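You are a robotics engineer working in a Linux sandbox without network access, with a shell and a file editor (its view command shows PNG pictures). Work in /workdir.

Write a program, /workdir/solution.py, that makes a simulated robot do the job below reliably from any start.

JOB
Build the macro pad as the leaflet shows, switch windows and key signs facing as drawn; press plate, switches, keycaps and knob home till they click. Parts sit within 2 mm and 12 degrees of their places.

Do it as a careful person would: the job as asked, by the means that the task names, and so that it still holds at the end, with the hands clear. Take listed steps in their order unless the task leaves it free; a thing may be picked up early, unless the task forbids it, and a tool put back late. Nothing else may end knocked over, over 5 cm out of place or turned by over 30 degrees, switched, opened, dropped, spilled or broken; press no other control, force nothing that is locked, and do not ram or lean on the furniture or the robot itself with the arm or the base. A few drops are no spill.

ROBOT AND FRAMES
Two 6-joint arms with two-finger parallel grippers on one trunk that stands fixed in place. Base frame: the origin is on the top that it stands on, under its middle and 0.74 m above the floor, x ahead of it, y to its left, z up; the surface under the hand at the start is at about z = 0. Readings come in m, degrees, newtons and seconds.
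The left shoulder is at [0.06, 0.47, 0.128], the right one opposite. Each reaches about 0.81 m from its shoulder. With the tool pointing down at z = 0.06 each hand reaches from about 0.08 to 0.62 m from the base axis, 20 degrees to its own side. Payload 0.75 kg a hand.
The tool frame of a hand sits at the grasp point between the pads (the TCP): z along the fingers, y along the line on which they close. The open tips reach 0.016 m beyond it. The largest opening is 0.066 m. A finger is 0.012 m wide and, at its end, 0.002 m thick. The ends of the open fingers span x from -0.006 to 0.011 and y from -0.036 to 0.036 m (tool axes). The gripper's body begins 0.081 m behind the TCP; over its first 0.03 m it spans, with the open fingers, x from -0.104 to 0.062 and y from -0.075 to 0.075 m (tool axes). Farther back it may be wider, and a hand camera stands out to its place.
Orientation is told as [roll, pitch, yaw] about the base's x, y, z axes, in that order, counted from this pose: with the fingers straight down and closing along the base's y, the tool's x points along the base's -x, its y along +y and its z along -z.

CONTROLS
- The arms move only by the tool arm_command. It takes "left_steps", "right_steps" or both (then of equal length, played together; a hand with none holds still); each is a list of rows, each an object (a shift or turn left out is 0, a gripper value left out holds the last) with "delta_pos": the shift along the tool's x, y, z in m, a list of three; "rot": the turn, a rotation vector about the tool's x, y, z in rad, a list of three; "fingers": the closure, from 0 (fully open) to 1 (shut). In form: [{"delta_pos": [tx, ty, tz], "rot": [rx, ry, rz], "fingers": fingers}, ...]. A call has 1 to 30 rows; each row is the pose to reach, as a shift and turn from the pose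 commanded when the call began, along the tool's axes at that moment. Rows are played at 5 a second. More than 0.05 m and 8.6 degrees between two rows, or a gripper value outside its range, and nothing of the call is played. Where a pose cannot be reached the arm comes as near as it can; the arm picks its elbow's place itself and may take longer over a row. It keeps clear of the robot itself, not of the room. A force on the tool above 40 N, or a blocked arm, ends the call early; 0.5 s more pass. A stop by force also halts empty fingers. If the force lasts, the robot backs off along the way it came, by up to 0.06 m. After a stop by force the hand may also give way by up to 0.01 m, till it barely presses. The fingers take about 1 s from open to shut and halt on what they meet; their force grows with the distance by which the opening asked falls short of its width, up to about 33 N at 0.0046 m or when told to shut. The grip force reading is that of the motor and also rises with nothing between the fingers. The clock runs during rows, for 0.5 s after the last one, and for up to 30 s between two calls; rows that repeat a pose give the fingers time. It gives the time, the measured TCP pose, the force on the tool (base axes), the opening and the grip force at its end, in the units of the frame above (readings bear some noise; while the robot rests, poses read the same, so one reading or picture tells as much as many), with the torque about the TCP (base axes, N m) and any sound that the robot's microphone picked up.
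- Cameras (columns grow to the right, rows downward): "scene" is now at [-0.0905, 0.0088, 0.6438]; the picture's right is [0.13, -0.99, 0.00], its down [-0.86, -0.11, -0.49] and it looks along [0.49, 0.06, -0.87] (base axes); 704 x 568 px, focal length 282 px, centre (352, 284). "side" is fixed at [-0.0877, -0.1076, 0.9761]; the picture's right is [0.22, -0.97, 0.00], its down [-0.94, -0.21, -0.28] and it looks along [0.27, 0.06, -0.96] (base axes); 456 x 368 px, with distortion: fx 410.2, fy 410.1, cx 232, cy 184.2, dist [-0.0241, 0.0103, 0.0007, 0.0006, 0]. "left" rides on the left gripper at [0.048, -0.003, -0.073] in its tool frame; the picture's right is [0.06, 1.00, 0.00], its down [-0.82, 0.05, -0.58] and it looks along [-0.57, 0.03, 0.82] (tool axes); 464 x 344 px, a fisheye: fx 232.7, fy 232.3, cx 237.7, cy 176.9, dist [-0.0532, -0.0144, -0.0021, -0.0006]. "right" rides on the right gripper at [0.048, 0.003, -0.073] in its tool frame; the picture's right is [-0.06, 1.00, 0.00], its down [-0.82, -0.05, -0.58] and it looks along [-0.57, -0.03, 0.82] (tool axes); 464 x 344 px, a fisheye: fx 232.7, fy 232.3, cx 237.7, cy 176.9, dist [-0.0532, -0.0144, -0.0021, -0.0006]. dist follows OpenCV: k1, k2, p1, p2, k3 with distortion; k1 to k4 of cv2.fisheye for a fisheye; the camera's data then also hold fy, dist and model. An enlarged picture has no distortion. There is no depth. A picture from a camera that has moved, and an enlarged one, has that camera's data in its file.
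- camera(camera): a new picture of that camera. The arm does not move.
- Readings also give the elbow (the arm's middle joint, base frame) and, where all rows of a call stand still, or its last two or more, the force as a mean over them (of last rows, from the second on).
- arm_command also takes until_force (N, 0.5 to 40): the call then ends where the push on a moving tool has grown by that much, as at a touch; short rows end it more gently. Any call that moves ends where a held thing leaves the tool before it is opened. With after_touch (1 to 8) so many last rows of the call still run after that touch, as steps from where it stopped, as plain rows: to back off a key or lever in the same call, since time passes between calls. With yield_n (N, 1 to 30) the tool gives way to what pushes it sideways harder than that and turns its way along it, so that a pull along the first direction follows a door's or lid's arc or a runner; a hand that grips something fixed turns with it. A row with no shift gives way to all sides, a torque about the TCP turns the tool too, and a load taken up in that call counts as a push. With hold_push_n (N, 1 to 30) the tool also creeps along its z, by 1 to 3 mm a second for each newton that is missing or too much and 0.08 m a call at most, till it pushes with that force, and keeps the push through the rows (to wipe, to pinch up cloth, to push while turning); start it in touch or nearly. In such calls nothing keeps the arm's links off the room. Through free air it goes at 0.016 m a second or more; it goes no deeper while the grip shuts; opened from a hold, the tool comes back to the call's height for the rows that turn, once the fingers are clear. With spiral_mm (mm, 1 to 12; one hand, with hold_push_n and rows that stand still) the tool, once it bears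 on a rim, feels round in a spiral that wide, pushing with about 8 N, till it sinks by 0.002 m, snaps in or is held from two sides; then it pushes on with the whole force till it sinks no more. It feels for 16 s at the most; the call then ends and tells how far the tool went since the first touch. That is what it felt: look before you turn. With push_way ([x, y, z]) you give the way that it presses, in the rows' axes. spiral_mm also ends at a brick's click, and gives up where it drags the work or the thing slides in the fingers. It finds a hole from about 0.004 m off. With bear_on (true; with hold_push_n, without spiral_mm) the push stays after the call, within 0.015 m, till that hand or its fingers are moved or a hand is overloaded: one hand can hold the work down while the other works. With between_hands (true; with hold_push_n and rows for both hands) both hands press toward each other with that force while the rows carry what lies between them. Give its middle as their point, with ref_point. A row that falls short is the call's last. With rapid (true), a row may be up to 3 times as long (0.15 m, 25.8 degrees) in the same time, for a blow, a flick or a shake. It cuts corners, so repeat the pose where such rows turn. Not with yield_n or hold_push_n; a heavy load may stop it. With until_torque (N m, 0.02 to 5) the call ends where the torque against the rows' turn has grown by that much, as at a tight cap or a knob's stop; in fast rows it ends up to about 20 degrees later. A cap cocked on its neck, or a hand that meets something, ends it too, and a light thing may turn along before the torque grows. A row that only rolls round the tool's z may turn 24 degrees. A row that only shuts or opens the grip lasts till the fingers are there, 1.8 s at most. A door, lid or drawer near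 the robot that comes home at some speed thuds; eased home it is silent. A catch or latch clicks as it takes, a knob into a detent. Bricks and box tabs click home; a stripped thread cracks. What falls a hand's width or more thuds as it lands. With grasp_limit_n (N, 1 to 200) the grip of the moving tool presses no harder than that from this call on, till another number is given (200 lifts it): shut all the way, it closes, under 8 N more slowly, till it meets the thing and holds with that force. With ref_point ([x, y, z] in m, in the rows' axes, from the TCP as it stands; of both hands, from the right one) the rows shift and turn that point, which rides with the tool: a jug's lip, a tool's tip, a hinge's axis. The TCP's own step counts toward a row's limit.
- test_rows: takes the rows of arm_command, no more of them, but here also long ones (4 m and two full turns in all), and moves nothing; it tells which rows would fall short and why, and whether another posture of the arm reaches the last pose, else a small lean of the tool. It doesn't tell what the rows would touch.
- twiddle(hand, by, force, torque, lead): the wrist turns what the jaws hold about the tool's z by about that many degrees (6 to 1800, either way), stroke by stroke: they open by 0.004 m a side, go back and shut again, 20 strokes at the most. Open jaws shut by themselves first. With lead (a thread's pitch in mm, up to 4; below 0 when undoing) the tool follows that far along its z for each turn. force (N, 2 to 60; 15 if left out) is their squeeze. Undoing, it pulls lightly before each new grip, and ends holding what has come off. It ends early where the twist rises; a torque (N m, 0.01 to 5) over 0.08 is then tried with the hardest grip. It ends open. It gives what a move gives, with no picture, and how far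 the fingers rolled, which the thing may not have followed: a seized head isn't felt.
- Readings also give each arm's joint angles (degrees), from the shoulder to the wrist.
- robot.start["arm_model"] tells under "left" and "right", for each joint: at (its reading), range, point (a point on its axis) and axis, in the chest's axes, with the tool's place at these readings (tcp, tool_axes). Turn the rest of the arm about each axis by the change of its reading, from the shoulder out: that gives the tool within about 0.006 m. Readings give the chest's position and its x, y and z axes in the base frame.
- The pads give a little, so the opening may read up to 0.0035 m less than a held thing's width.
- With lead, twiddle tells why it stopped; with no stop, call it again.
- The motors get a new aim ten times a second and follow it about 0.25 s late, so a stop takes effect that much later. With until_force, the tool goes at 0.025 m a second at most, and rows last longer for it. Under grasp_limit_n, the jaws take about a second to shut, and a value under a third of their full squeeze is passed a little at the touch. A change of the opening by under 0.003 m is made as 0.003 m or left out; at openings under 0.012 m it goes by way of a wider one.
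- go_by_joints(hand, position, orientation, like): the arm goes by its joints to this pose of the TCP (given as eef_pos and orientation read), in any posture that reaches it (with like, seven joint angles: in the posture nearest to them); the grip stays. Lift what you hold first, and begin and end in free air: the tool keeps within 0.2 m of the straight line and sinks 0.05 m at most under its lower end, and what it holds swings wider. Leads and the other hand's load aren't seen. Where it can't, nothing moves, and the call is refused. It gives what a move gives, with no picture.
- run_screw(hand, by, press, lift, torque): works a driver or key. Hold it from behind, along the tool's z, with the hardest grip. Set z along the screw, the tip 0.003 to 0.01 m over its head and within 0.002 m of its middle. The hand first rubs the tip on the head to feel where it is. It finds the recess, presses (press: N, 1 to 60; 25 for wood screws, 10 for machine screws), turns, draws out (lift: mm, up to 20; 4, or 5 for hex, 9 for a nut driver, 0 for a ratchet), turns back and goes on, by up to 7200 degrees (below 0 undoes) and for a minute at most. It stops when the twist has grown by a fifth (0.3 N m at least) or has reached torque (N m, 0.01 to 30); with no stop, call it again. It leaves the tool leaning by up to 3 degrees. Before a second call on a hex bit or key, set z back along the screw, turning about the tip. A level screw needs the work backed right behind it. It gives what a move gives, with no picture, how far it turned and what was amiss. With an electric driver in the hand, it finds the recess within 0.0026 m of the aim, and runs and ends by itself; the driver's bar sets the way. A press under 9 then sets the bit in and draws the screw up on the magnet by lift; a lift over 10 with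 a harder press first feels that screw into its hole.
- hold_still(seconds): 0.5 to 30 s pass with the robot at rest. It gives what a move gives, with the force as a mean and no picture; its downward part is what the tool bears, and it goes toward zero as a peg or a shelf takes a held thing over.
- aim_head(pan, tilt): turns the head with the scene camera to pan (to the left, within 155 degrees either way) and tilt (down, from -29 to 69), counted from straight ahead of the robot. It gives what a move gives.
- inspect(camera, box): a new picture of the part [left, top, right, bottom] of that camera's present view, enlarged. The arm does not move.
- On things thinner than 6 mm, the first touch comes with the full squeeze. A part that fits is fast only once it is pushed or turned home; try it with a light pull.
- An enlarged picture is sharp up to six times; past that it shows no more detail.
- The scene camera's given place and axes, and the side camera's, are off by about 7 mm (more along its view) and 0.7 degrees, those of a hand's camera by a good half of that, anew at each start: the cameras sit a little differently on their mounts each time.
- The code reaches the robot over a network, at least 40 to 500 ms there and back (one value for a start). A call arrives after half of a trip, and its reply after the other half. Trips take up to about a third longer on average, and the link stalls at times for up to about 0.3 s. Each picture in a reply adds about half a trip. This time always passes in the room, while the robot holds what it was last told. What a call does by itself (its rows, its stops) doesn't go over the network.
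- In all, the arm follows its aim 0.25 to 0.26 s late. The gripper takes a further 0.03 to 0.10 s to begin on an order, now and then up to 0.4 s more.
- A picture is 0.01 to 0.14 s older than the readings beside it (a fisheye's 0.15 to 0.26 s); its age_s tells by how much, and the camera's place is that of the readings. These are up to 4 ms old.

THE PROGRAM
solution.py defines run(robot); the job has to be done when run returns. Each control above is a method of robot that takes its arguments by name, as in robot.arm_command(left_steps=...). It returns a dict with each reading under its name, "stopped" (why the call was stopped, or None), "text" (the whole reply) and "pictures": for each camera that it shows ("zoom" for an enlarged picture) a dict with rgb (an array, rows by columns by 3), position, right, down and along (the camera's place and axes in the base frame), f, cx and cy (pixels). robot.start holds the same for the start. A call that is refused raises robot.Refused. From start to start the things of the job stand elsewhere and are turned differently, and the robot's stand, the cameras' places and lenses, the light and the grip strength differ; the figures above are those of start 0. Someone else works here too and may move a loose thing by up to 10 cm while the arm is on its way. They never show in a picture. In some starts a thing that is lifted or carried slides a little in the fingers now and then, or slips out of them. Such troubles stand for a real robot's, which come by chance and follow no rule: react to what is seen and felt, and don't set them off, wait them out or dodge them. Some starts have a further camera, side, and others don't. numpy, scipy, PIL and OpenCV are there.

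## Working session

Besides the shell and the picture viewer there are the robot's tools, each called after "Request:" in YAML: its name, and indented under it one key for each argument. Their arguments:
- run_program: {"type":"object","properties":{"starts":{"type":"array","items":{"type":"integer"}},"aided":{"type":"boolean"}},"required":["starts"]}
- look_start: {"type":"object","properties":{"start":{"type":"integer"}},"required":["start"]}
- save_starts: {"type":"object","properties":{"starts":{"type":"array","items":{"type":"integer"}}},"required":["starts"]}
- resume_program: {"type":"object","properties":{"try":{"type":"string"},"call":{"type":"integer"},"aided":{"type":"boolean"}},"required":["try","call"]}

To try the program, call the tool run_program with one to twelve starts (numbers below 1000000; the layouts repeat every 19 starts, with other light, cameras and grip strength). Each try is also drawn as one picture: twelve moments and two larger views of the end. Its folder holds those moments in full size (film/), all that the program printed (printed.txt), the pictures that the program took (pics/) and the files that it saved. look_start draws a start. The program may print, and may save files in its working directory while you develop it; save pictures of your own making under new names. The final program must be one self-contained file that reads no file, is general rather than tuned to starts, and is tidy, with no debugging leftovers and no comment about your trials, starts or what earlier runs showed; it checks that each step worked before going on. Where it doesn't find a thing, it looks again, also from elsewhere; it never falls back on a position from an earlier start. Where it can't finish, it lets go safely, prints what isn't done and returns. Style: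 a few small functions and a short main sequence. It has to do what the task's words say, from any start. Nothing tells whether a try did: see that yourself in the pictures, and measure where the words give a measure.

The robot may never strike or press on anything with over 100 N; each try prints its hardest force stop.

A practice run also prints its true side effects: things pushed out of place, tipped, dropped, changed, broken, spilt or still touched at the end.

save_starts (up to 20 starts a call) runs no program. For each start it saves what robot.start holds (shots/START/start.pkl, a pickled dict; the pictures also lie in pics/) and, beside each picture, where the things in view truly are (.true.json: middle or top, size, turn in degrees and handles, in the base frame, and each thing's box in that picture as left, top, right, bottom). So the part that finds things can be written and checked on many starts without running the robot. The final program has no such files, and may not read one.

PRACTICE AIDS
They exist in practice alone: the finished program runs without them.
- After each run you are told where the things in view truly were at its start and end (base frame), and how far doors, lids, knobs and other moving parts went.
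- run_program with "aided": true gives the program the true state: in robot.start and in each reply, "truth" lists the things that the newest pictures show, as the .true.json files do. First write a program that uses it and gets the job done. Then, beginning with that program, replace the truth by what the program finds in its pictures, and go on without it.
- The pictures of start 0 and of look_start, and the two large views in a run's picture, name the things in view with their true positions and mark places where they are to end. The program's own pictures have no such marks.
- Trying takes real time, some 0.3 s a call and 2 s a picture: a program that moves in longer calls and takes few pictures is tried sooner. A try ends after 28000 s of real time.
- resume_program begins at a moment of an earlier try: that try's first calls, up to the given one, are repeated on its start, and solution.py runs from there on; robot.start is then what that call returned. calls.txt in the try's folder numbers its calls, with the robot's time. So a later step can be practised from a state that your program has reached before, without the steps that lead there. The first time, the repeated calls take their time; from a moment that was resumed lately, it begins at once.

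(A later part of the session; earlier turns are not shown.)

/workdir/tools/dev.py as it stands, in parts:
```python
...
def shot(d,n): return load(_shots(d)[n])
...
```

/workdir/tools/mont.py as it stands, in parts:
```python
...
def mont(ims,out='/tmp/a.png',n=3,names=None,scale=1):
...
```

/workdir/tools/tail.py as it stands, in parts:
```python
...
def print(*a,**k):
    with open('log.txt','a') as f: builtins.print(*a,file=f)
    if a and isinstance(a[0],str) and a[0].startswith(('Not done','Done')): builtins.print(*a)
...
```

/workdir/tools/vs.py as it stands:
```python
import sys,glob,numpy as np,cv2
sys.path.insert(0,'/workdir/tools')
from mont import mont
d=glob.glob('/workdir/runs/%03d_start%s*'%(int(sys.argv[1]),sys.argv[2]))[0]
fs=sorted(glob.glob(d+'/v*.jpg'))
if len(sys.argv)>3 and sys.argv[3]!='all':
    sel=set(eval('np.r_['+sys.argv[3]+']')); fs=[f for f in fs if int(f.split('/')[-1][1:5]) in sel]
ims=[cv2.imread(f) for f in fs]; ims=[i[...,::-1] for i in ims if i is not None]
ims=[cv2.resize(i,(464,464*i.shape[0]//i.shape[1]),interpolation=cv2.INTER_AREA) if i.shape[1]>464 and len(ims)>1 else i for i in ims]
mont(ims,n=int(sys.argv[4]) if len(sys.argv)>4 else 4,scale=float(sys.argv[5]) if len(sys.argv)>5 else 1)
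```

```bash
cd /workdir && python3 tools/sum.py 30 30
```

```text
19 CRASH step 0 {}
20 ['Not done 0 the board could not be fitted'] {'survey': 4, 'scan': 25}
      0:the fingers do not hold it@54
      0:it is not where it was seen@99
      0:it is not where it was seen@108
      0:the fingers do not hold it@127
      0:it is not where it was seen@193
      0:the fingers do not hold it@208
      0:the fingers do not hold it@246
      0:the fingers do not hold it@267
21 ['Not done 1 the plate could not be fitted'] {'survey': 2, 'scan': 14}
      1:the pad is not seen@149
      1:there is no free spot for it@149
      1:there is no free spot for it@149
      1:there is no free spot for it@149
      1:there is no free spot for it@149
      1:there is no free spot for it@149
      1:there is no free spot for it@149
      1:there is no free spot for it@149
22 ['Not done 0 the board could not be fitted'] {'survey': 4, 'scan': 38, 'set': 1}
      0:STOP@58 the held thing left the tool; the commanded pose i
      0:stopped (left hand): the held thing left the tool; the comma@57
      0:the fingers do not hold it@88
      0:it is not seen in the fingers@111
      0:the fingers do not hold it@202
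      0:the fingers do not hold it@283
      0:the fingers do not hold it@314
      0:the fingers do not hold it@338
      0:the fingers do not hold it@405
      ... 9
23 CRASH step 0 {}
24 CRASH step 0 {}
25 CRASH step 0 {'survey': 1}
26 ['Done 19 calls 1592 cpu 641'] {'survey': 4, 'scan': 52, 'spiral': 4, 'set': 12, 'blocked': 1}
      0:it is not where it was seen@66
      5:the fingers do not hold it@436
      7:something is in the fingers' way@607
      9:it is not where it was seen@739
      9:the hand does not get there@752
      9:the fingers do not hold it@818
      9:the fingers do not hold it@892
      10:REFUSED@991 REFUSED 991 go_by_joints it found no way there;
      10:REFUSED@993 REFUSED 993 go_by_joints it found no way there;
      10:REFUSED@995 REFUSED 995 go_by_joints it found no way there;
      10:REFUSED@997 REFUSED 997 go_by_joints it found no way there;
      10:REFUSED@999 REFUSED 999 go_by_joints it found no way there;
      10:REFUSED@1001 REFUSED 1001 go_by_joints it found no way there
      10:the hand does not get there@990
      10:REFUSED@1003 REFUSED 1003 go_by_joints it found no way there
      10:REFUSED@1005 REFUSED 1005 go_by_joints it found no way there
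      10:REFUSED@1007 REFUSED 1007 go_by_joints it found no way there
      10:REFUSED@1009 REFUSED 1009 go_by_joints it found no way there
      10:REFUSED@1011 REFUSED 1011 go_by_joints it found no way there
      10:stopped in row 12 (right hand): the force on the tool change@1004
      10:REFUSED@1014 REFUSED 1014 go_by_joints it found no way there
      10:REFUSED@1016 REFUSED 1016 go_by_joints it found no way there
      10:REFUSED@1018 REFUSED 1018 go_by_joints it found no way there
      10:REFUSED@1020 REFUSED 1020 go_by_joints it found no way there
      10:REFUSED@1022 REFUSED 1022 go_by_joints it found no way there
      10:REFUSED@1024 REFUSED 1024 go_by_joints it found no way there
      10:REFUSED@1026 REFUSED 1026 go_by_joints it found no way there
      10:REFUSED@1028 REFUSED 1028 go_by_joints it found no way there
      10:REFUSED@1030 REFUSED 1030 go_by_joints it found no way there
      10:REFUSED@1032 REFUSED 1032 go_by_joints it found no way there
      ... 33
27 ['Done 19 calls 1720 cpu 466'] {'survey': 2, 'scan': 46, 'set': 15, 'spiral': 6}
      0:it is not seen in the fingers@57
      0:it is not seen in the fingers@86
      2:the fingers do not hold it@274
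      4:the fingers do not hold it@427
      9:REFUSED@847 REFUSED 847 go_by_joints it found no way there;
      9:the fingers do not hold it@887
      15:REFUSED@1330 REFUSED 1330 go_by_joints it found no way there
      17:REFUSED@1509 REFUSED 1509 go_by_joints it found no way there
28 ['Not done 1 the plate could not be fitted'] {'survey': 3, 'scan': 9, 'spiral': 2}
      0:it is not where it was seen@50
      0:it is not where it was seen@60
      1:the pad is not seen@194
      1:there is no free spot for it@194
      1:there is no free spot for it@194
      1:there is no free spot for it@194
      1:there is no free spot for it@194
      1:there is no free spot for it@194
      1:there is no free spot for it@194
      1:there is no free spot for it@194
      ... 10
29 ['Not done 0 the board could not be fitted'] {'survey': 8, 'scan': 36}
      0:it is not where it was seen@89
      0:it is not where it was seen@119
      0:it is not where it was seen@168
      0:it is not where it was seen@212
      0:it is not where it was seen@236
      0:the fingers do not hold it@256
      0:it is not where it was seen@286
      0:the fingers do not hold it@318
30 ['Done 19 calls 1559 cpu 910'] {'survey': 4, 'scan': 91, 'spiral': 9, 'set': 6, 'blocked': 1}
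      9:REFUSED@596 REFUSED 596 go_by_joints it found no way there;
      9:REFUSED@598 REFUSED 598 go_by_joints it found no way there;
      13:something is in the fingers' way@1221
      14:STOP@1341 the force on the tool passed its limit at 41 N (th
      14:it has not clicked@1341
again board 38 [0.12 0.19 0.34 0.84 0.86]
again cap 35 [0.31 0.38 0.76 0.86 0.91]
again knob 3 [0.44 0.44 0.46 0.5  0.51]
again plate 5 [0.51 0.54 0.65 0.67 0.67]
again switch 52 [0.28 0.39 0.66 0.93 0.99]
again white 6 [0.46 0.49 0.66 0.76 0.78]
click cap {'press14': 2, 'press21': 8, 'press28': 1, 'push': 8, 'reach': 1, 'spiral': 1}
click knob {'press21': 2, 'press28': 1}
click plate {'press14': 1, 'press21': 1, 'press28': 1}
click switch {'press14': 3, 'push': 11, 'reach': 1, 'spiral': 9}
click white {'press21': 1, 'push': 2}
held board 16 [0.28 0.3  0.66 0.78 0.79]
held cap 54 [0.57 0.61 0.71 0.84 0.87]
held knob 6 [0.56 0.57 0.6  0.64 0.65]
held plate 10 [0.56 0.58 0.68 0.77 0.78]
held switch 64 [0.43 0.59 0.72 0.83 0.84]
held white 10 [0.51 0.54 0.64 0.76 0.76]
off board 16 [ 1.1   1.18  9.3  20.42 21.1 ]
off cap 24 [0.2  0.32 0.5  1.17 6.1 ]
off knob 3 [0.5  0.55 1.   1.45 1.5 ]
off plate 3 [0.7  0.73 1.   3.52 3.8 ]
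off switch 30 [ 0.3   0.3   0.5   6.98 11.  ]
off white 3 [0.5  0.5  0.5  0.77 0.8 ]
pad board 23 [0.59 0.68 0.78 0.85 0.85]
pad cap 45 [0.66 0.71 0.8  0.86 0.87]
pad knob 6 [0.77 0.78 0.82 0.83 0.83]
pad plate 11 [0.15 0.16 0.64 0.8  0.8 ]
pad switch 55 [0.56 0.59 0.7  0.82 0.85]
pad white 8 [0.75 0.76 0.8  0.85 0.85]
seated board 16 [0.03 0.1  0.38 0.85 0.85]
seated cap 24 [0.4  0.81 0.89 0.93 0.94]
seated knob 3 [0.63 0.64 0.68 0.69 0.69]
seated plate 3 [0.67 0.67 0.69 0.73 0.73]
seated switch 30 [0.31 0.38 0.79 0.93 0.95]
seated white 3 [0.9  0.9  0.91 0.92 0.92]
settle 232 [ 1.  1.  1.  9. 12.]
```

```bash
cd /workdir && dmesg 2>/dev/null | tail -5; cat /sys/fs/cgroup/memory.events 2>/dev/null; cat /sys/fs/cgroup/memory.peak /sys/fs/cgroup/memory.max 2>/dev/null; cat /tmp/s.py; cat tools/sv.py tools/mont.py tools/pics.py
```

```text
exec(open('tools/dev.py').read())
F={**pickle.load(open('/tmp/flat19.pkl','rb')),**pickle.load(open('/tmp/flat29.pkl','rb'))}; I=np.eye(4); OUT={}; G=[(GROUND,I)]
KN={19:(35,55),20:(-40,70),21:(-43,58),22:(77,100),23:(12,110),24:(-155,110),25:(157,152),26:(-118,115),27:(-87,65),28:(80,92),29:(-17,107),30:(26,65),31:(153,125),32:(-124,125),33:(170,40),34:(-45,73),35:(35,137),36:(14,61),37:(53,135)}
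for n in map(int,sys.argv[1:]):
    v,t,L,pad=bench(n); t0=time.time(); P=Plan(v,(-400,450),(-310,260),MAT+5); big=[(JIG,I),(LEAFLET,F[n][0]),(STAND,inv(pad))]+[(MODELS[a],T) for a,T,_ in F[n][1]]
    P.hide(big); K=P.small_parts(SMALL,G)
    for k in K: k.pose=rested(v,*k.thing,G)
    out=[]; used=set()
    for x in t[2:]+[dict(name='knob',p=np.r_[KN[n],-12],tilt=90*(n==25))]:
        name=x['name'].replace('pad ','').replace('keycap','cap'); d=[length(k.middle-x['p']) for k in K]; i=np.argmin(d); k=K[i]; used.add(i) if d[i]<14 else 0
        tl=angle(k.pose[:3,2],Z)
        if d[i]>4 or k.name!=name or abs(tl-x['tilt'])>12 or k.score<.4: out.append(f"[{name} t{x['tilt']}: {k.name} d{d[i]:.0f} t{tl:.0f} {k.score:.2f}]")
    print(n,len(K),'%.0fs'%(time.time()-t0),*out,'| rest:',*[f'{k.name[:4]} {k.score:.2f}' for i,k in enumerate(K) if i not in used and k.score>.36][:9],flush=True)
    OUT[n]=[(k.name,k.pose,k.score) for k in K]
pickle.dump(OUT,open(f'/tmp/small{sys.argv[1]}.pkl','wb'))
import pickle,glob,numpy as np,cv2,sys
sys.path.insert(0,'/workdir/tools')
from mont import mont
def survey(n):
    L=pickle.load(open(glob.glob(f'/workdir/runs/01[34]_start{n}/log.pkl')[0],'rb'))
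    tiles=[l['pic'] for l in L if l['name']=='tile']
    cx=max(t['cx'] for t in tiles); cy=max(t['cy'] for t in tiles); f=tiles[0]['f']
    W=int(max(cx-t['cx'] for t in tiles))+704; H=int(max(cy-t['cy'] for t in tiles))+568
    M=np.zeros((H,W,3),'u1')
    for t in tiles:
        cv2.warpAffine(t['rgb'],np.array([[1,0,cx-t['cx']],[0,1,cy-t['cy']]]),(W,H),M,cv2.INTER_LINEAR,cv2.BORDER_TRANSPARENT)
    return dict(tiles[0],rgb=M,cx=cx,cy=cy),L[0]['truth'],L
if __name__=='__main__':
    mont([survey(n)[2][-1]['pic']['rgb'][200:,100:] for n in range(19,38)],n=4,scale=.7,names=range(19,38))
    p,t,L=survey(31); print([(l['pic']['f'],l['pic']['cx'],l['pic']['cy']) for l in L]); from PIL import Image; Image.fromarray(p['rgb']).save('/tmp/b.png')
import sys,pickle,numpy as np,cv2
from PIL import Image
def mont(ims,out='/tmp/a.png',n=3,names=None,scale=1):
    h=max(i.shape[0] for i in ims); w=max(i.shape[1] for i in ims)
    M=np.zeros((h*((len(ims)+n-1)//n),w*n,3),'u1')
    for i,im in enumerate(ims):
        im=np.ascontiguousarray(im).copy()
        if im.ndim==2: im=np.dstack([im]*3)
        if names: cv2.putText(im,str(names[i]),(3,14),0,0.5,(255,255,0),1)
        M[i//n*h:i//n*h+im.shape[0],i%n*w:i%n*w+im.shape[1]]=im
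    if scale!=1: M=cv2.resize(M,None,fx=scale,fy=scale,interpolation=cv2.INTER_AREA if scale<1 else cv2.INTER_CUBIC)
    Image.fromarray(M).save(out)
if __name__=='__main__':
    L=pickle.load(open(sys.argv[1]+'/log.pkl','rb'))
    sel=eval('np.r_['+sys.argv[2]+']') if len(sys.argv)>2 else range(len(L))
    L=[L[i] for i in sel]
    mont([l['pic']['rgb'] for l in L],names=[f"{i} {l['name']}" for i,l in zip(sel,L)],n=int(sys.argv[3]) if len(sys.argv)>3 else 3,scale=float(sys.argv[4]) if len(sys.argv)>4 else 1)
import sys,glob,json,numpy as np
from PIL import Image
sys.path.insert(0,'/workdir/tools')
from mont import mont
def load(f):
    p=json.load(open(f[:-4]+'.json'))
    for k in('position','right','down','along','dist'):
        if k in p:p[k]=np.array(p[k])
    p['rgb']=np.array(Image.open(f).convert('RGB')); p['file']=f
    return p
def pic(run,n):
    return load([f for f in sorted(glob.glob(f'/workdir/runs/{run:03d}_*/pics/{n:03d}_*.png'))][0])
if __name__=='__main__':
    run=int(sys.argv[1]); sel=eval('np.r_['+sys.argv[2]+']')
    fs=[f for n in sel for f in sorted(glob.glob(f'/workdir/runs/{run:03d}_*/pics/{n:03d}_*.png'))]
    mont([load(f)['rgb'] for f in fs],names=[f.split('/')[-1] for f in fs],n=int(sys.argv[3]) if len(sys.argv)>3 else 4,scale=float(sys.argv[4]) if len(sys.argv)>4 else 1)
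```

View /workdir/runs/030_start26/film.png

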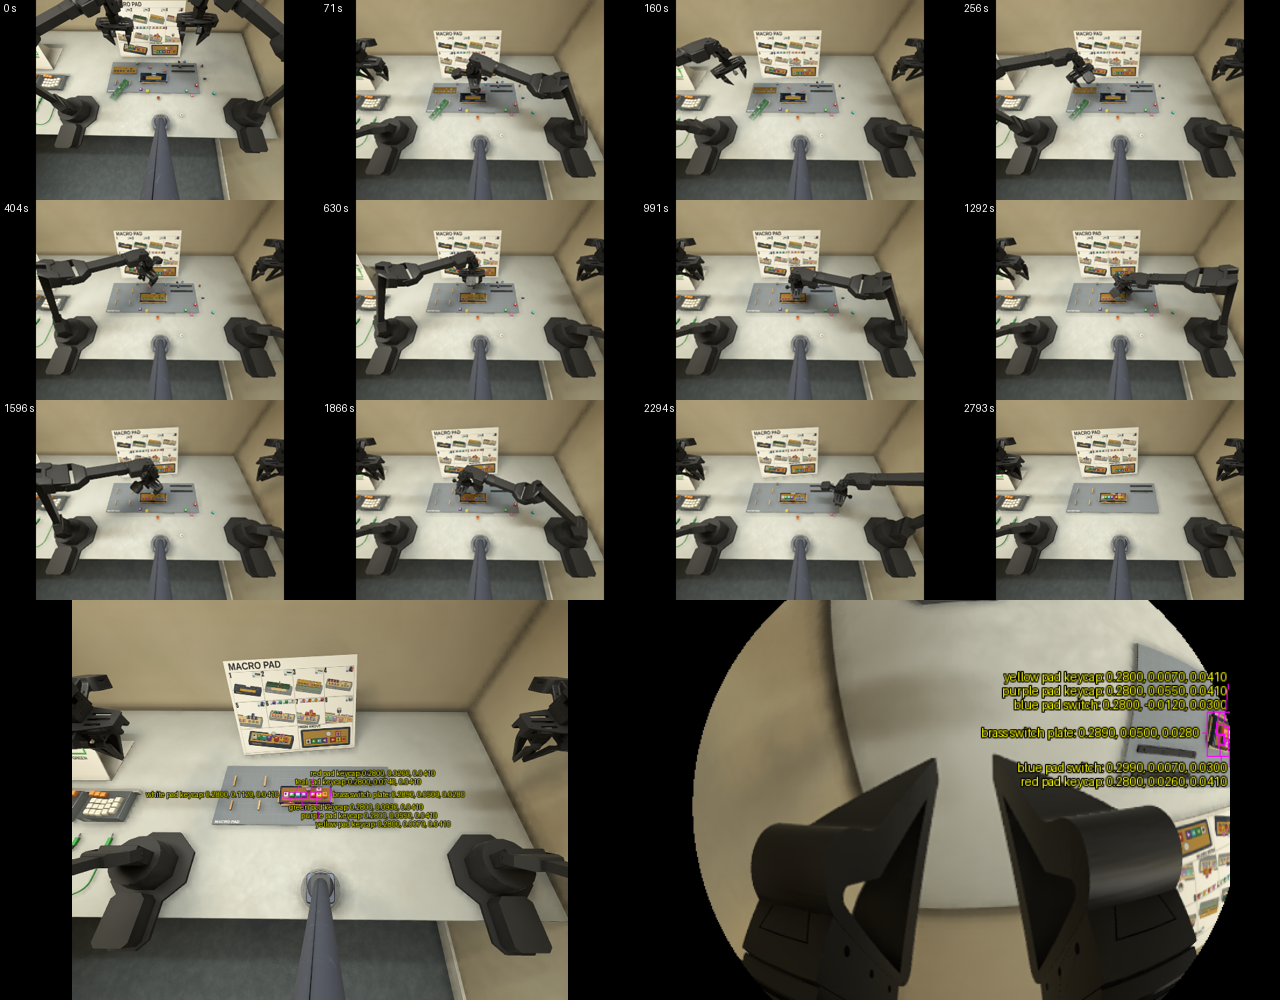

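```bash
cd /workdir && head -60 runs/030_start20/log.txt; python3 tools/vs.py 30 20 30:135 4 .8
```

```text
jig [274.21  38.22  30.28  -1.72   0.41 -89.92] 0.7748771579640753
survey board 0.82 [-201. -111.]; plate 0.71 [-194.   58.]; yellow cap 0.87 [240. -79.]; red cap 0.86 [348.  12.]; orange cap 0.84 [112. -90.]; teal cap 0.82 [ 335. -128.]; purple cap 0.76 [ 144. -167.]; red switch 0.75 [358. 116.]; red switch 0.75 [-2. 72.]; red switch 0.74 [-84. 146.]; blue switch 0.73 [155. 121.]; blue switch 0.72 [93. 89.]; red switch 0.67 [118. 121.]; blue switch 0.64 [113.  45.]; knob 0.52 [207. 223.]; pink cap 0.50 [  34. -133.]; white cap 0.47 [-47. -68.]; knob 0.44 [ 193. -122.]; knob 0.44 [221.  28.]; knob 0.42 [180.  74.]; knob 0.37 [-37.  69.]; knob 0.35 [277. -99.]; knob 0.35 [-276.  -99.]; knob 0.34 [-251. -100.]; knob 0.34 [248.  74.]; knob 0.33 [-145.  -49.]; white cap 0.31 [-293.  -64.]; knob 0.30 [207.  51.]; knob 0.30 [132. 104.];
    jig [-2.37 14.79 -2.04 -3.   -1.43  0.4 ] 0.80
    jig [-0.02  1.89 -1.59  0.29 -0.67 -0.03] 0.79
    jig [-1.38 -1.19  1.16 -1.2   0.66 -0.09] 0.80
    jig [ 0.72 -0.33  0.81 -0.94 -0.53 -0.26] 0.83
    jig [ 0.22  1.98  0.96 -0.35 -0.09 -0.04] 0.79
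    jig [-2.14 -0.34  0.12 -0.33  0.7   0.09] 0.80
    jig [-13.72  14.75  -1.22  -2.21  -0.46   1.02] 0.75
    jig [ 2.5  -1.4   0.25  0.2  -1.2  -0.68] 0.73
    jig [-1.25 -0.36 -0.25 -0.33  0.14 -0.36] 0.76
    jig [-0.1   0.97  1.07 -0.4   0.31  0.43] 0.75
    jig [ 1.22 -1.93 -0.25  0.03 -0.43 -0.24] 0.72
    jig [ 0.19  2.38  0.54 -0.3   0.2   0.1 ] 0.77
== checkpoint 41 built 0 cpu 88
=== step 0 board attempt 0 call 41
    44 left scan [-201. -111.  -11.] board 0.47 [-205. -115.    7.] t17;
    44 grip 11 left lean 17 in part 0
    48 again [ 8.61 -4.85 -9.5  -3.79  0.4   1.47] 0.42 t15
    48 grip 6 left lean 15 in part 0
      settled 1 [-0.1   0.62  0.44 -0.31 -0.23 -0.07]
    miss [-0.38 -0.04 -0.13] [ 0.3 -0.5  2.3]
    54 bad opening tip [-191.5  -127.29   19.95] F [ 0.  -0.1 -2.8] w 0.0 t 114 
board: the fingers do not hold it
=== step 0 board attempt 1 call 54
    61 pad [-0.78 -0.38 -0.02  0.42] 0.68
    61 seated [ -2.89 -17.27 -10.38  -0.25  -0.21   0.47] off 21.1 0.12 clicks 0
    65 left scan [-191. -127.  -24.] board 0.39 [-231. -180.    1.] t11;
    69 left scan [-231. -180.    1.] board 0.20 [-189. -124.   18.] t12;
    74 left scan [-231. -180.    1.] board 0.36 [-258. -127.   30.] t13;
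survey board 0.57 [-196.   64.]; yellow cap 0.87 [240. -79.]; red cap 0.86 [348.  12.]; orange cap 0.84 [112. -90.]; teal cap 0.82 [ 335. -128.]; purple cap 0.76 [ 144. -167.]; red switch 0.75 [358. 116.]; red switch 0.75 [-2. 72.]; red switch 0.75 [-84. 146.]; blue switch 0.74 [155. 121.]; red switch 0.69 [118. 121.]; blue switch 0.64 [113.  45.]; pink cap 0.50 [  34. -133.]; blue switch 0.48 [222.  32.]; white cap 0.47 [-47. -68.]; knob 0.44 [ 193. -126.]; knob 0.40 [-238. -243.]; knob 0.38 [276. -99.]; knob 0.36 [-240. -224.]; knob 0.36 [-37.  69.]; knob 0.35 [-242.  -99.]; knob 0.35 [-276.  -99.]; knob 0.34 [-213. -245.]; knob 0.33 [-240. -205.]; knob 0.31 [-242. -178.]; knob 0.31 [-244. -157.];
    87 left scan [-196.   64.  -19.] board 0.34 [-218.   37.  -28.] t10;
    91 left scan [76. 21.  1.] board 0.51 [106.  57.   4.] t5;
    91 grip 12 right lean 5 in part 0
    99 again [ 0.89  2.65  1.76  0.5  -1.29 -0.58] 0.27 t6
board: it is not where it was seen
=== step 0 board attempt 2 call 99
    104 right scan [106.  57.   4.] board 0.43 [90. 45. 24.] t19;
    104 grip 15 right lean 19 in part 0
    108 again [ 1.29  8.46  3.02  0.02  1.71 -0.14] 0.22 t19
board: it is not where it was seen
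=== step 0 board attempt 3 call 108
    113 right scan [90. 45. 24.] board 0.45 [-4. 42. 12.] t12;
    113 grip 14 left lean 12 in part 0
    121 again [10.23  0.66  9.09  1.16 -1.94 -0.15] 0.30 t13
    121 grip 6 left lean 13 in part 0
      settled 1 [-0.51 -0.36  1.54 -0.18 -0.02  0.04]
    miss [ 0.1   0.2  -0.71] [ 5.4 -5.6 -0.2]
    127 bad opening tip [-25.48  35.14  44.79] F [ 1.3 -1.2 -2.8] w 0.0 t 240 
board: the fingers do not hold it
=== step 0 board attempt 4 call 127
    131 pad [ 0.49 -0.94 -0.48 -0.15] 0.79
    131 seated [-3.35 -6.64  3.37 -1.71 -0.47 -0.08] off 8.8 0.54 clicks 0
    135 left scan [-25.  35.  -8.] board 0.36 [-34. -15.  -6.] t12;
    138 left scan [-34. -15.  -6.] board 0.18 [ 52. -65.   2.] t12;
    141 left scan [-34. -15.  -6.] board 0.37 [-69. -20.  22.] t13;
survey board 0.56 [-191.   61.]; yellow cap 0.87 [240. -79.]; red cap 0.86 [348.  12.]; orange cap 0.84 [112. -90.]; teal cap 0.82 [ 335. -128.]; purple cap 0.76 [ 144. -167.]; red switch 0.75 [358. 116.]; red switch 0.75 [-84. 146.]; red switch 0.75 [-2. 72.]; blue switch 0.73 [155. 121.]; red switch 0.68 [118. 121.]; blue switch 0.64 [113.  45.]; pink cap 0.50 [  34. -133.]; green cap 0.49 [ 193. -120.]; white cap 0.46 [-47. -68.]; knob 0.42 [221.  28.]; knob 0.42 [-238. -243.]; knob 0.39 [-239. -224.]; knob 0.37 [-37.  69.]; knob 0.36 [276. -99.]; knob 0.35 [-242.  -99.]; knob 0.35 [-276.  -99.]; knob 0.34 [-214. -245.]; knob 0.33 [-240. -205.]; knob 0.30 [-245. -139.];
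    154 left scan [-191.   61.   -9.] board 0.39 [-175.   30.    2.] t10;
    158 left scan [-37.  69. -10.] board 0.26 [18. -3.  6.] t15;
    162 left scan [76. 25. -5.] board 0.36 [ 89. -31.   4.] t14;
```

View /tmp/a.png

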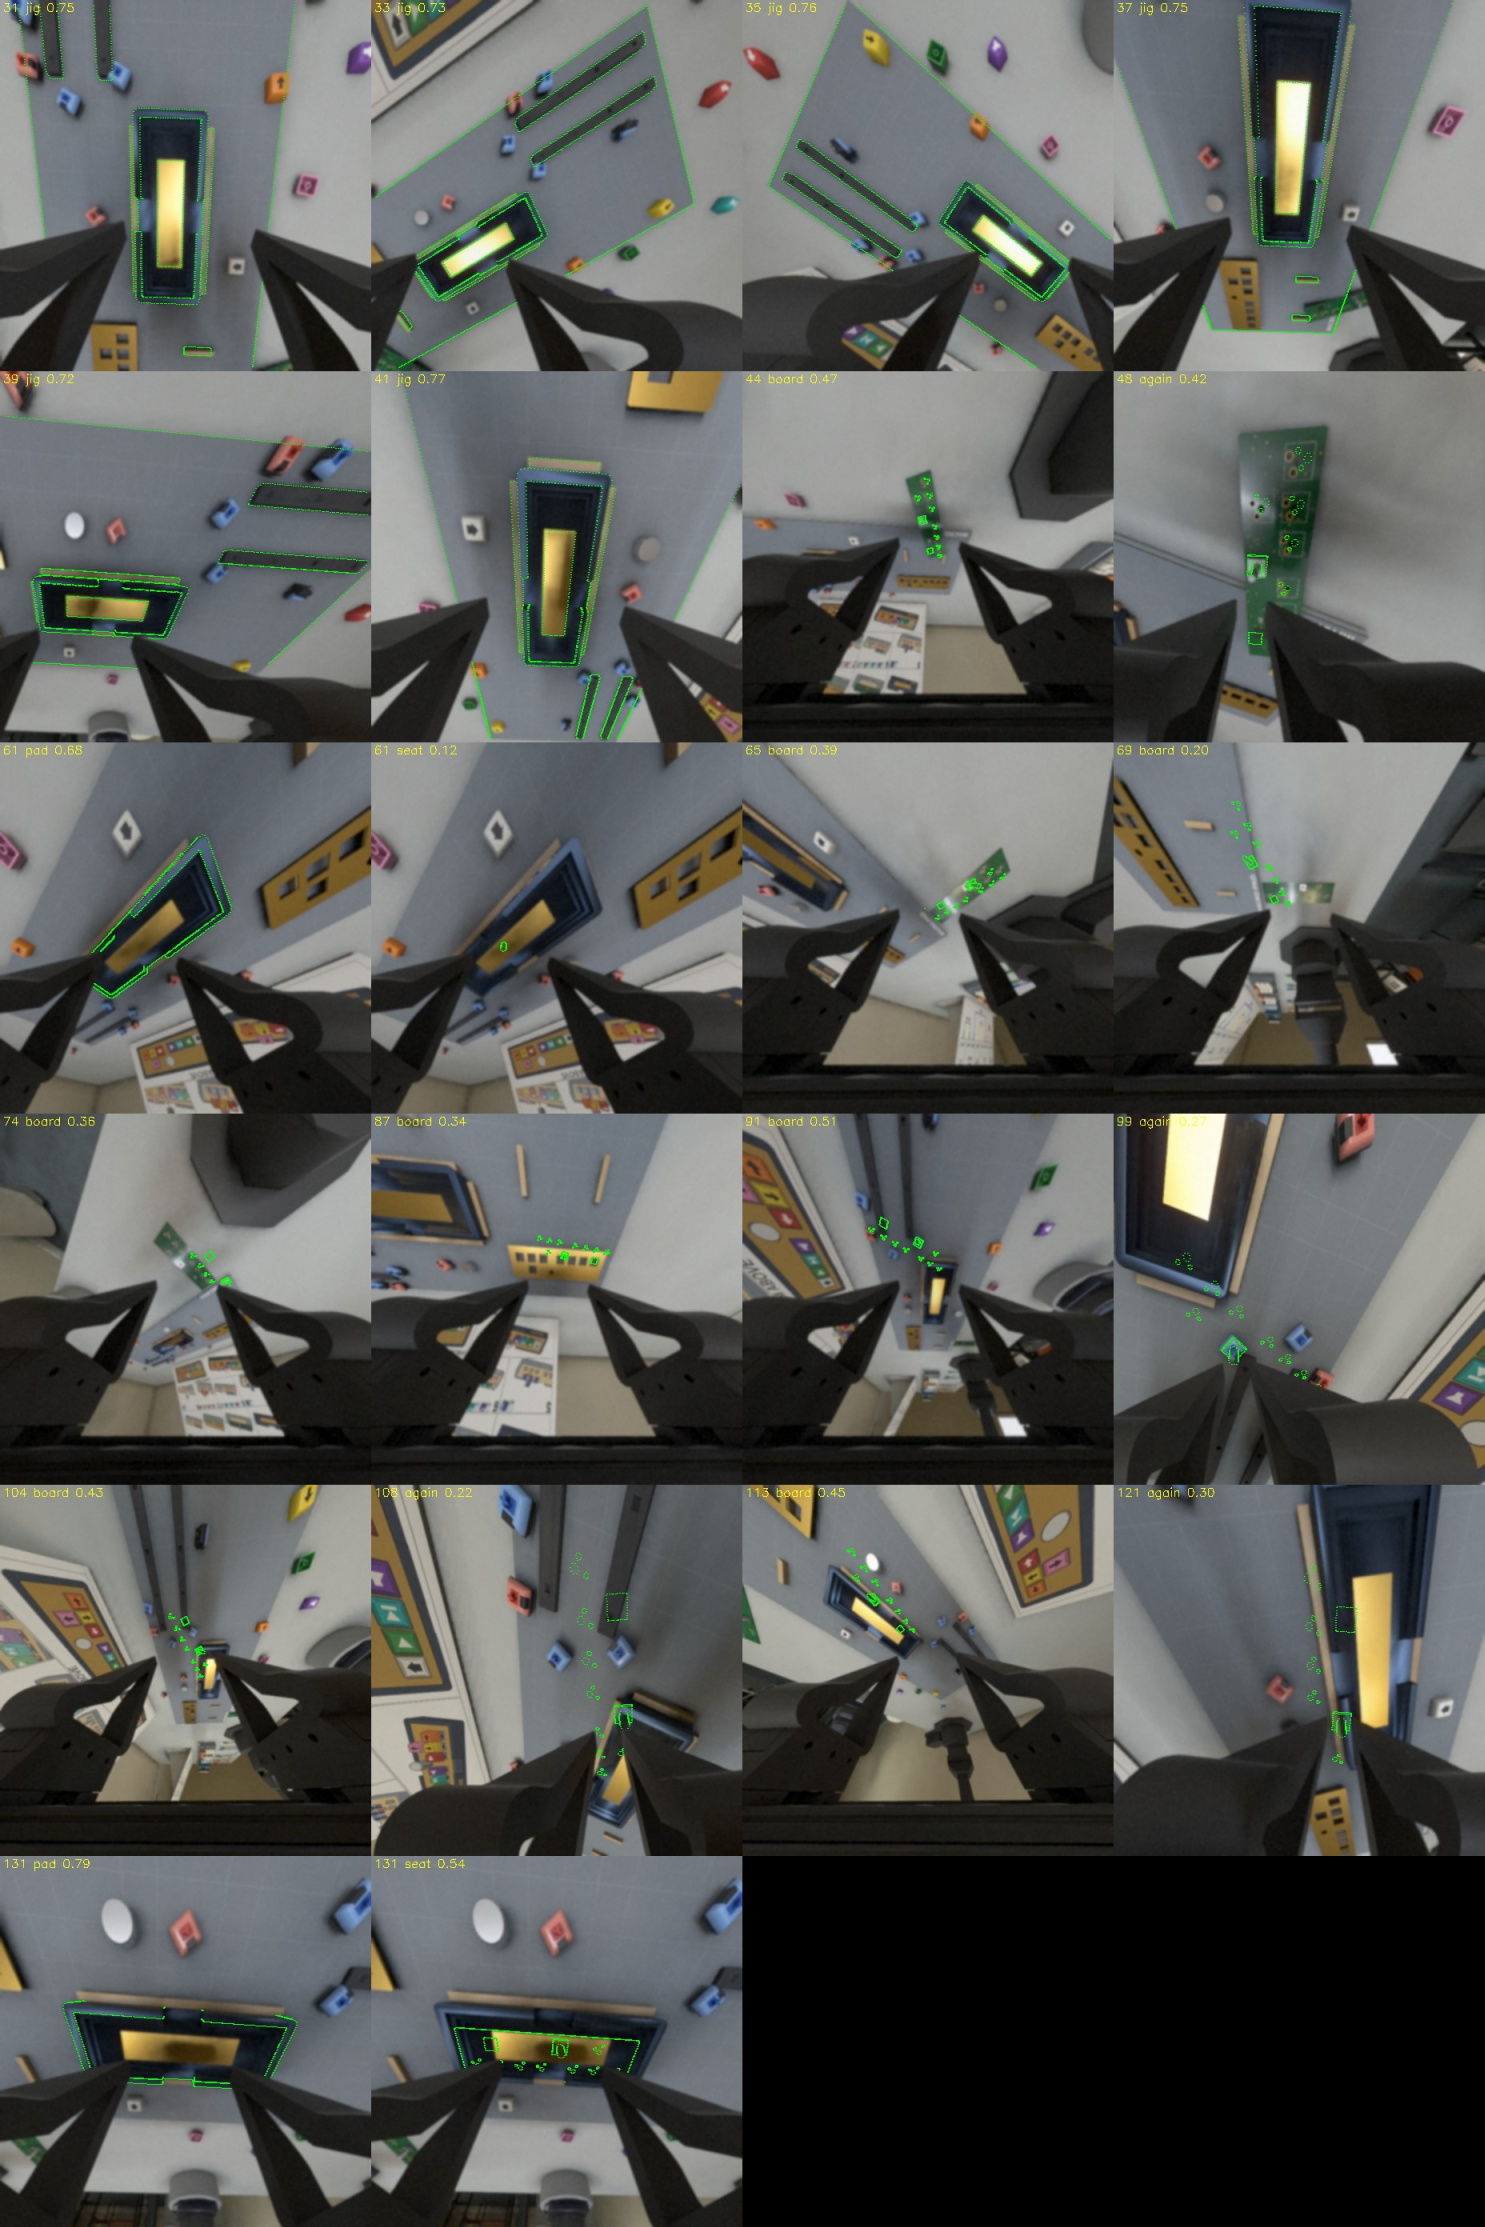

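```bash
cd /workdir && cat > /tmp/b1.py <<'E'
exec(open('tools/dev.py').read())
import re
ims=[];names=[]
for s in (20,21,22,26,27,28,29,30):
    d=f'/workdir/runs/030_start{s}'
    L=open(d+'/log.txt').read().split('\n')
    n=[int(l.split()[0]) for l in L if ' again ' in l][0]
    m=[int(l.split()[0]) for l in L if ' scan ' in l][0]
    for k in (m,n): ims.append(cv2.resize(shot(d,k)['rgb'],(464,464))); names.append((s,k))
    print(s,[l for l in L if l.startswith('survey')][0][:70]); print(*[l for l in L if ' scan ' in l or ' again ' in l][:3],sep='\n')
mont(ims,n=4,names=names,scale=.8)
E
python3 /tmp/b1.py
```

```text
20 survey board 0.82 [-201. -111.]; plate 0.71 [-194.   58.]; yellow cap 
    44 left scan [-201. -111.  -11.] board 0.47 [-205. -115.    7.] t17;
    48 again [ 8.61 -4.85 -9.5  -3.79  0.4   1.47] 0.42 t15
    65 left scan [-191. -127.  -24.] board 0.39 [-231. -180.    1.] t11;
21 survey plate 0.67 [-194.   58.]; red cap 0.85 [ 288. -131.]; teal cap 
    44 left scan [-157.   41.   -2.] board 0.38 [-59.  23.  -6.] t13;
    46 left scan [-157.   41.   -2.] board 0.31 [-195.   41.   -9.] t11;
    59 left scan [-157.   40.   -2.] board 0.30 [-41.  41.  -8.] t17;
22 survey board 0.75 [-183.  -95.]; plate 0.71 [-195.   59.]; red cap 0.8
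    45 left scan [-183.  -95.   -7.] board 0.62 [-187.  -98.   -0.] t15;
    50 again [ 0.18 -0.84 -5.85  0.71  1.3   0.31] 0.50 t17
    70 left scan [-174. -106.  -24.] board 0.34 [-155.  -55.  -14.] t15;
26 survey board 0.37 [-145.  102.]; plate 0.67 [-194.   58.]; teal cap 0.
    45 left scan [-145.  102.   -7.] board 0.36 [-166.   43.   -5.] t16;
    47 left scan [-145.  102.   -7.] board 0.26 [-175.   52.    4.] t11;
    61 left scan [-145.  102.   -8.] board 0.46 [-177.   41.  -14.] t13;
27 survey board 0.74 [-167.  -47.]; plate 0.72 [-194.   58.]; red cap 0.8
    44 left scan [-167.  -47.   -3.] board 0.80 [-166.  -51.   -0.] t8;
    48 again [-1.73  0.66 -1.63  1.06  2.67 -1.15] 0.46 t5
    74 left scan [ -60. -200.  -19.] board 0.64 [ -56. -202.  -13.] t13;
28 survey board 0.42 [-155.  101.]; plate 0.48 [-214.   61.]; orange cap 
    45 left scan [-155.  101.   -7.] board 0.46 [-167.   42.   -4.] t17;
    50 again [ 9.92 -0.61 11.26  0.71 -0.37  0.14] 0.20 t17
    56 left scan [-167.   42.   -4.] board 0.42 [-170.   31.    3.] t9;
29 survey board 0.47 [-199.   60.]; green cap 0.84 [  66. -147.]; red cap
    44 left scan [-199.   60.  -12.] board 0.22 [-188.  -29.    7.] t13;
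    46 left scan [-199.   60.  -12.] board 0.25 [-179.  -31.   18.] t17;
    59 left scan [-206.   60.   -9.] board 0.32 [-196.   38.   -5.] t10;
30 survey plate 0.68 [-194.   59.]; red cap 0.86 [257. -48.]; yellow cap 
    44 left scan [-245.  -14.   -9.] board 0.88 [-226.  -28.   -3.] t5;
    48 again [-1.91  0.01  0.6  -1.24  0.66 -0.16] 0.86 t5
    78 left scan [-194.   59.   -9.] plate 0.69 [-195.   56.  -10.] t2;
```

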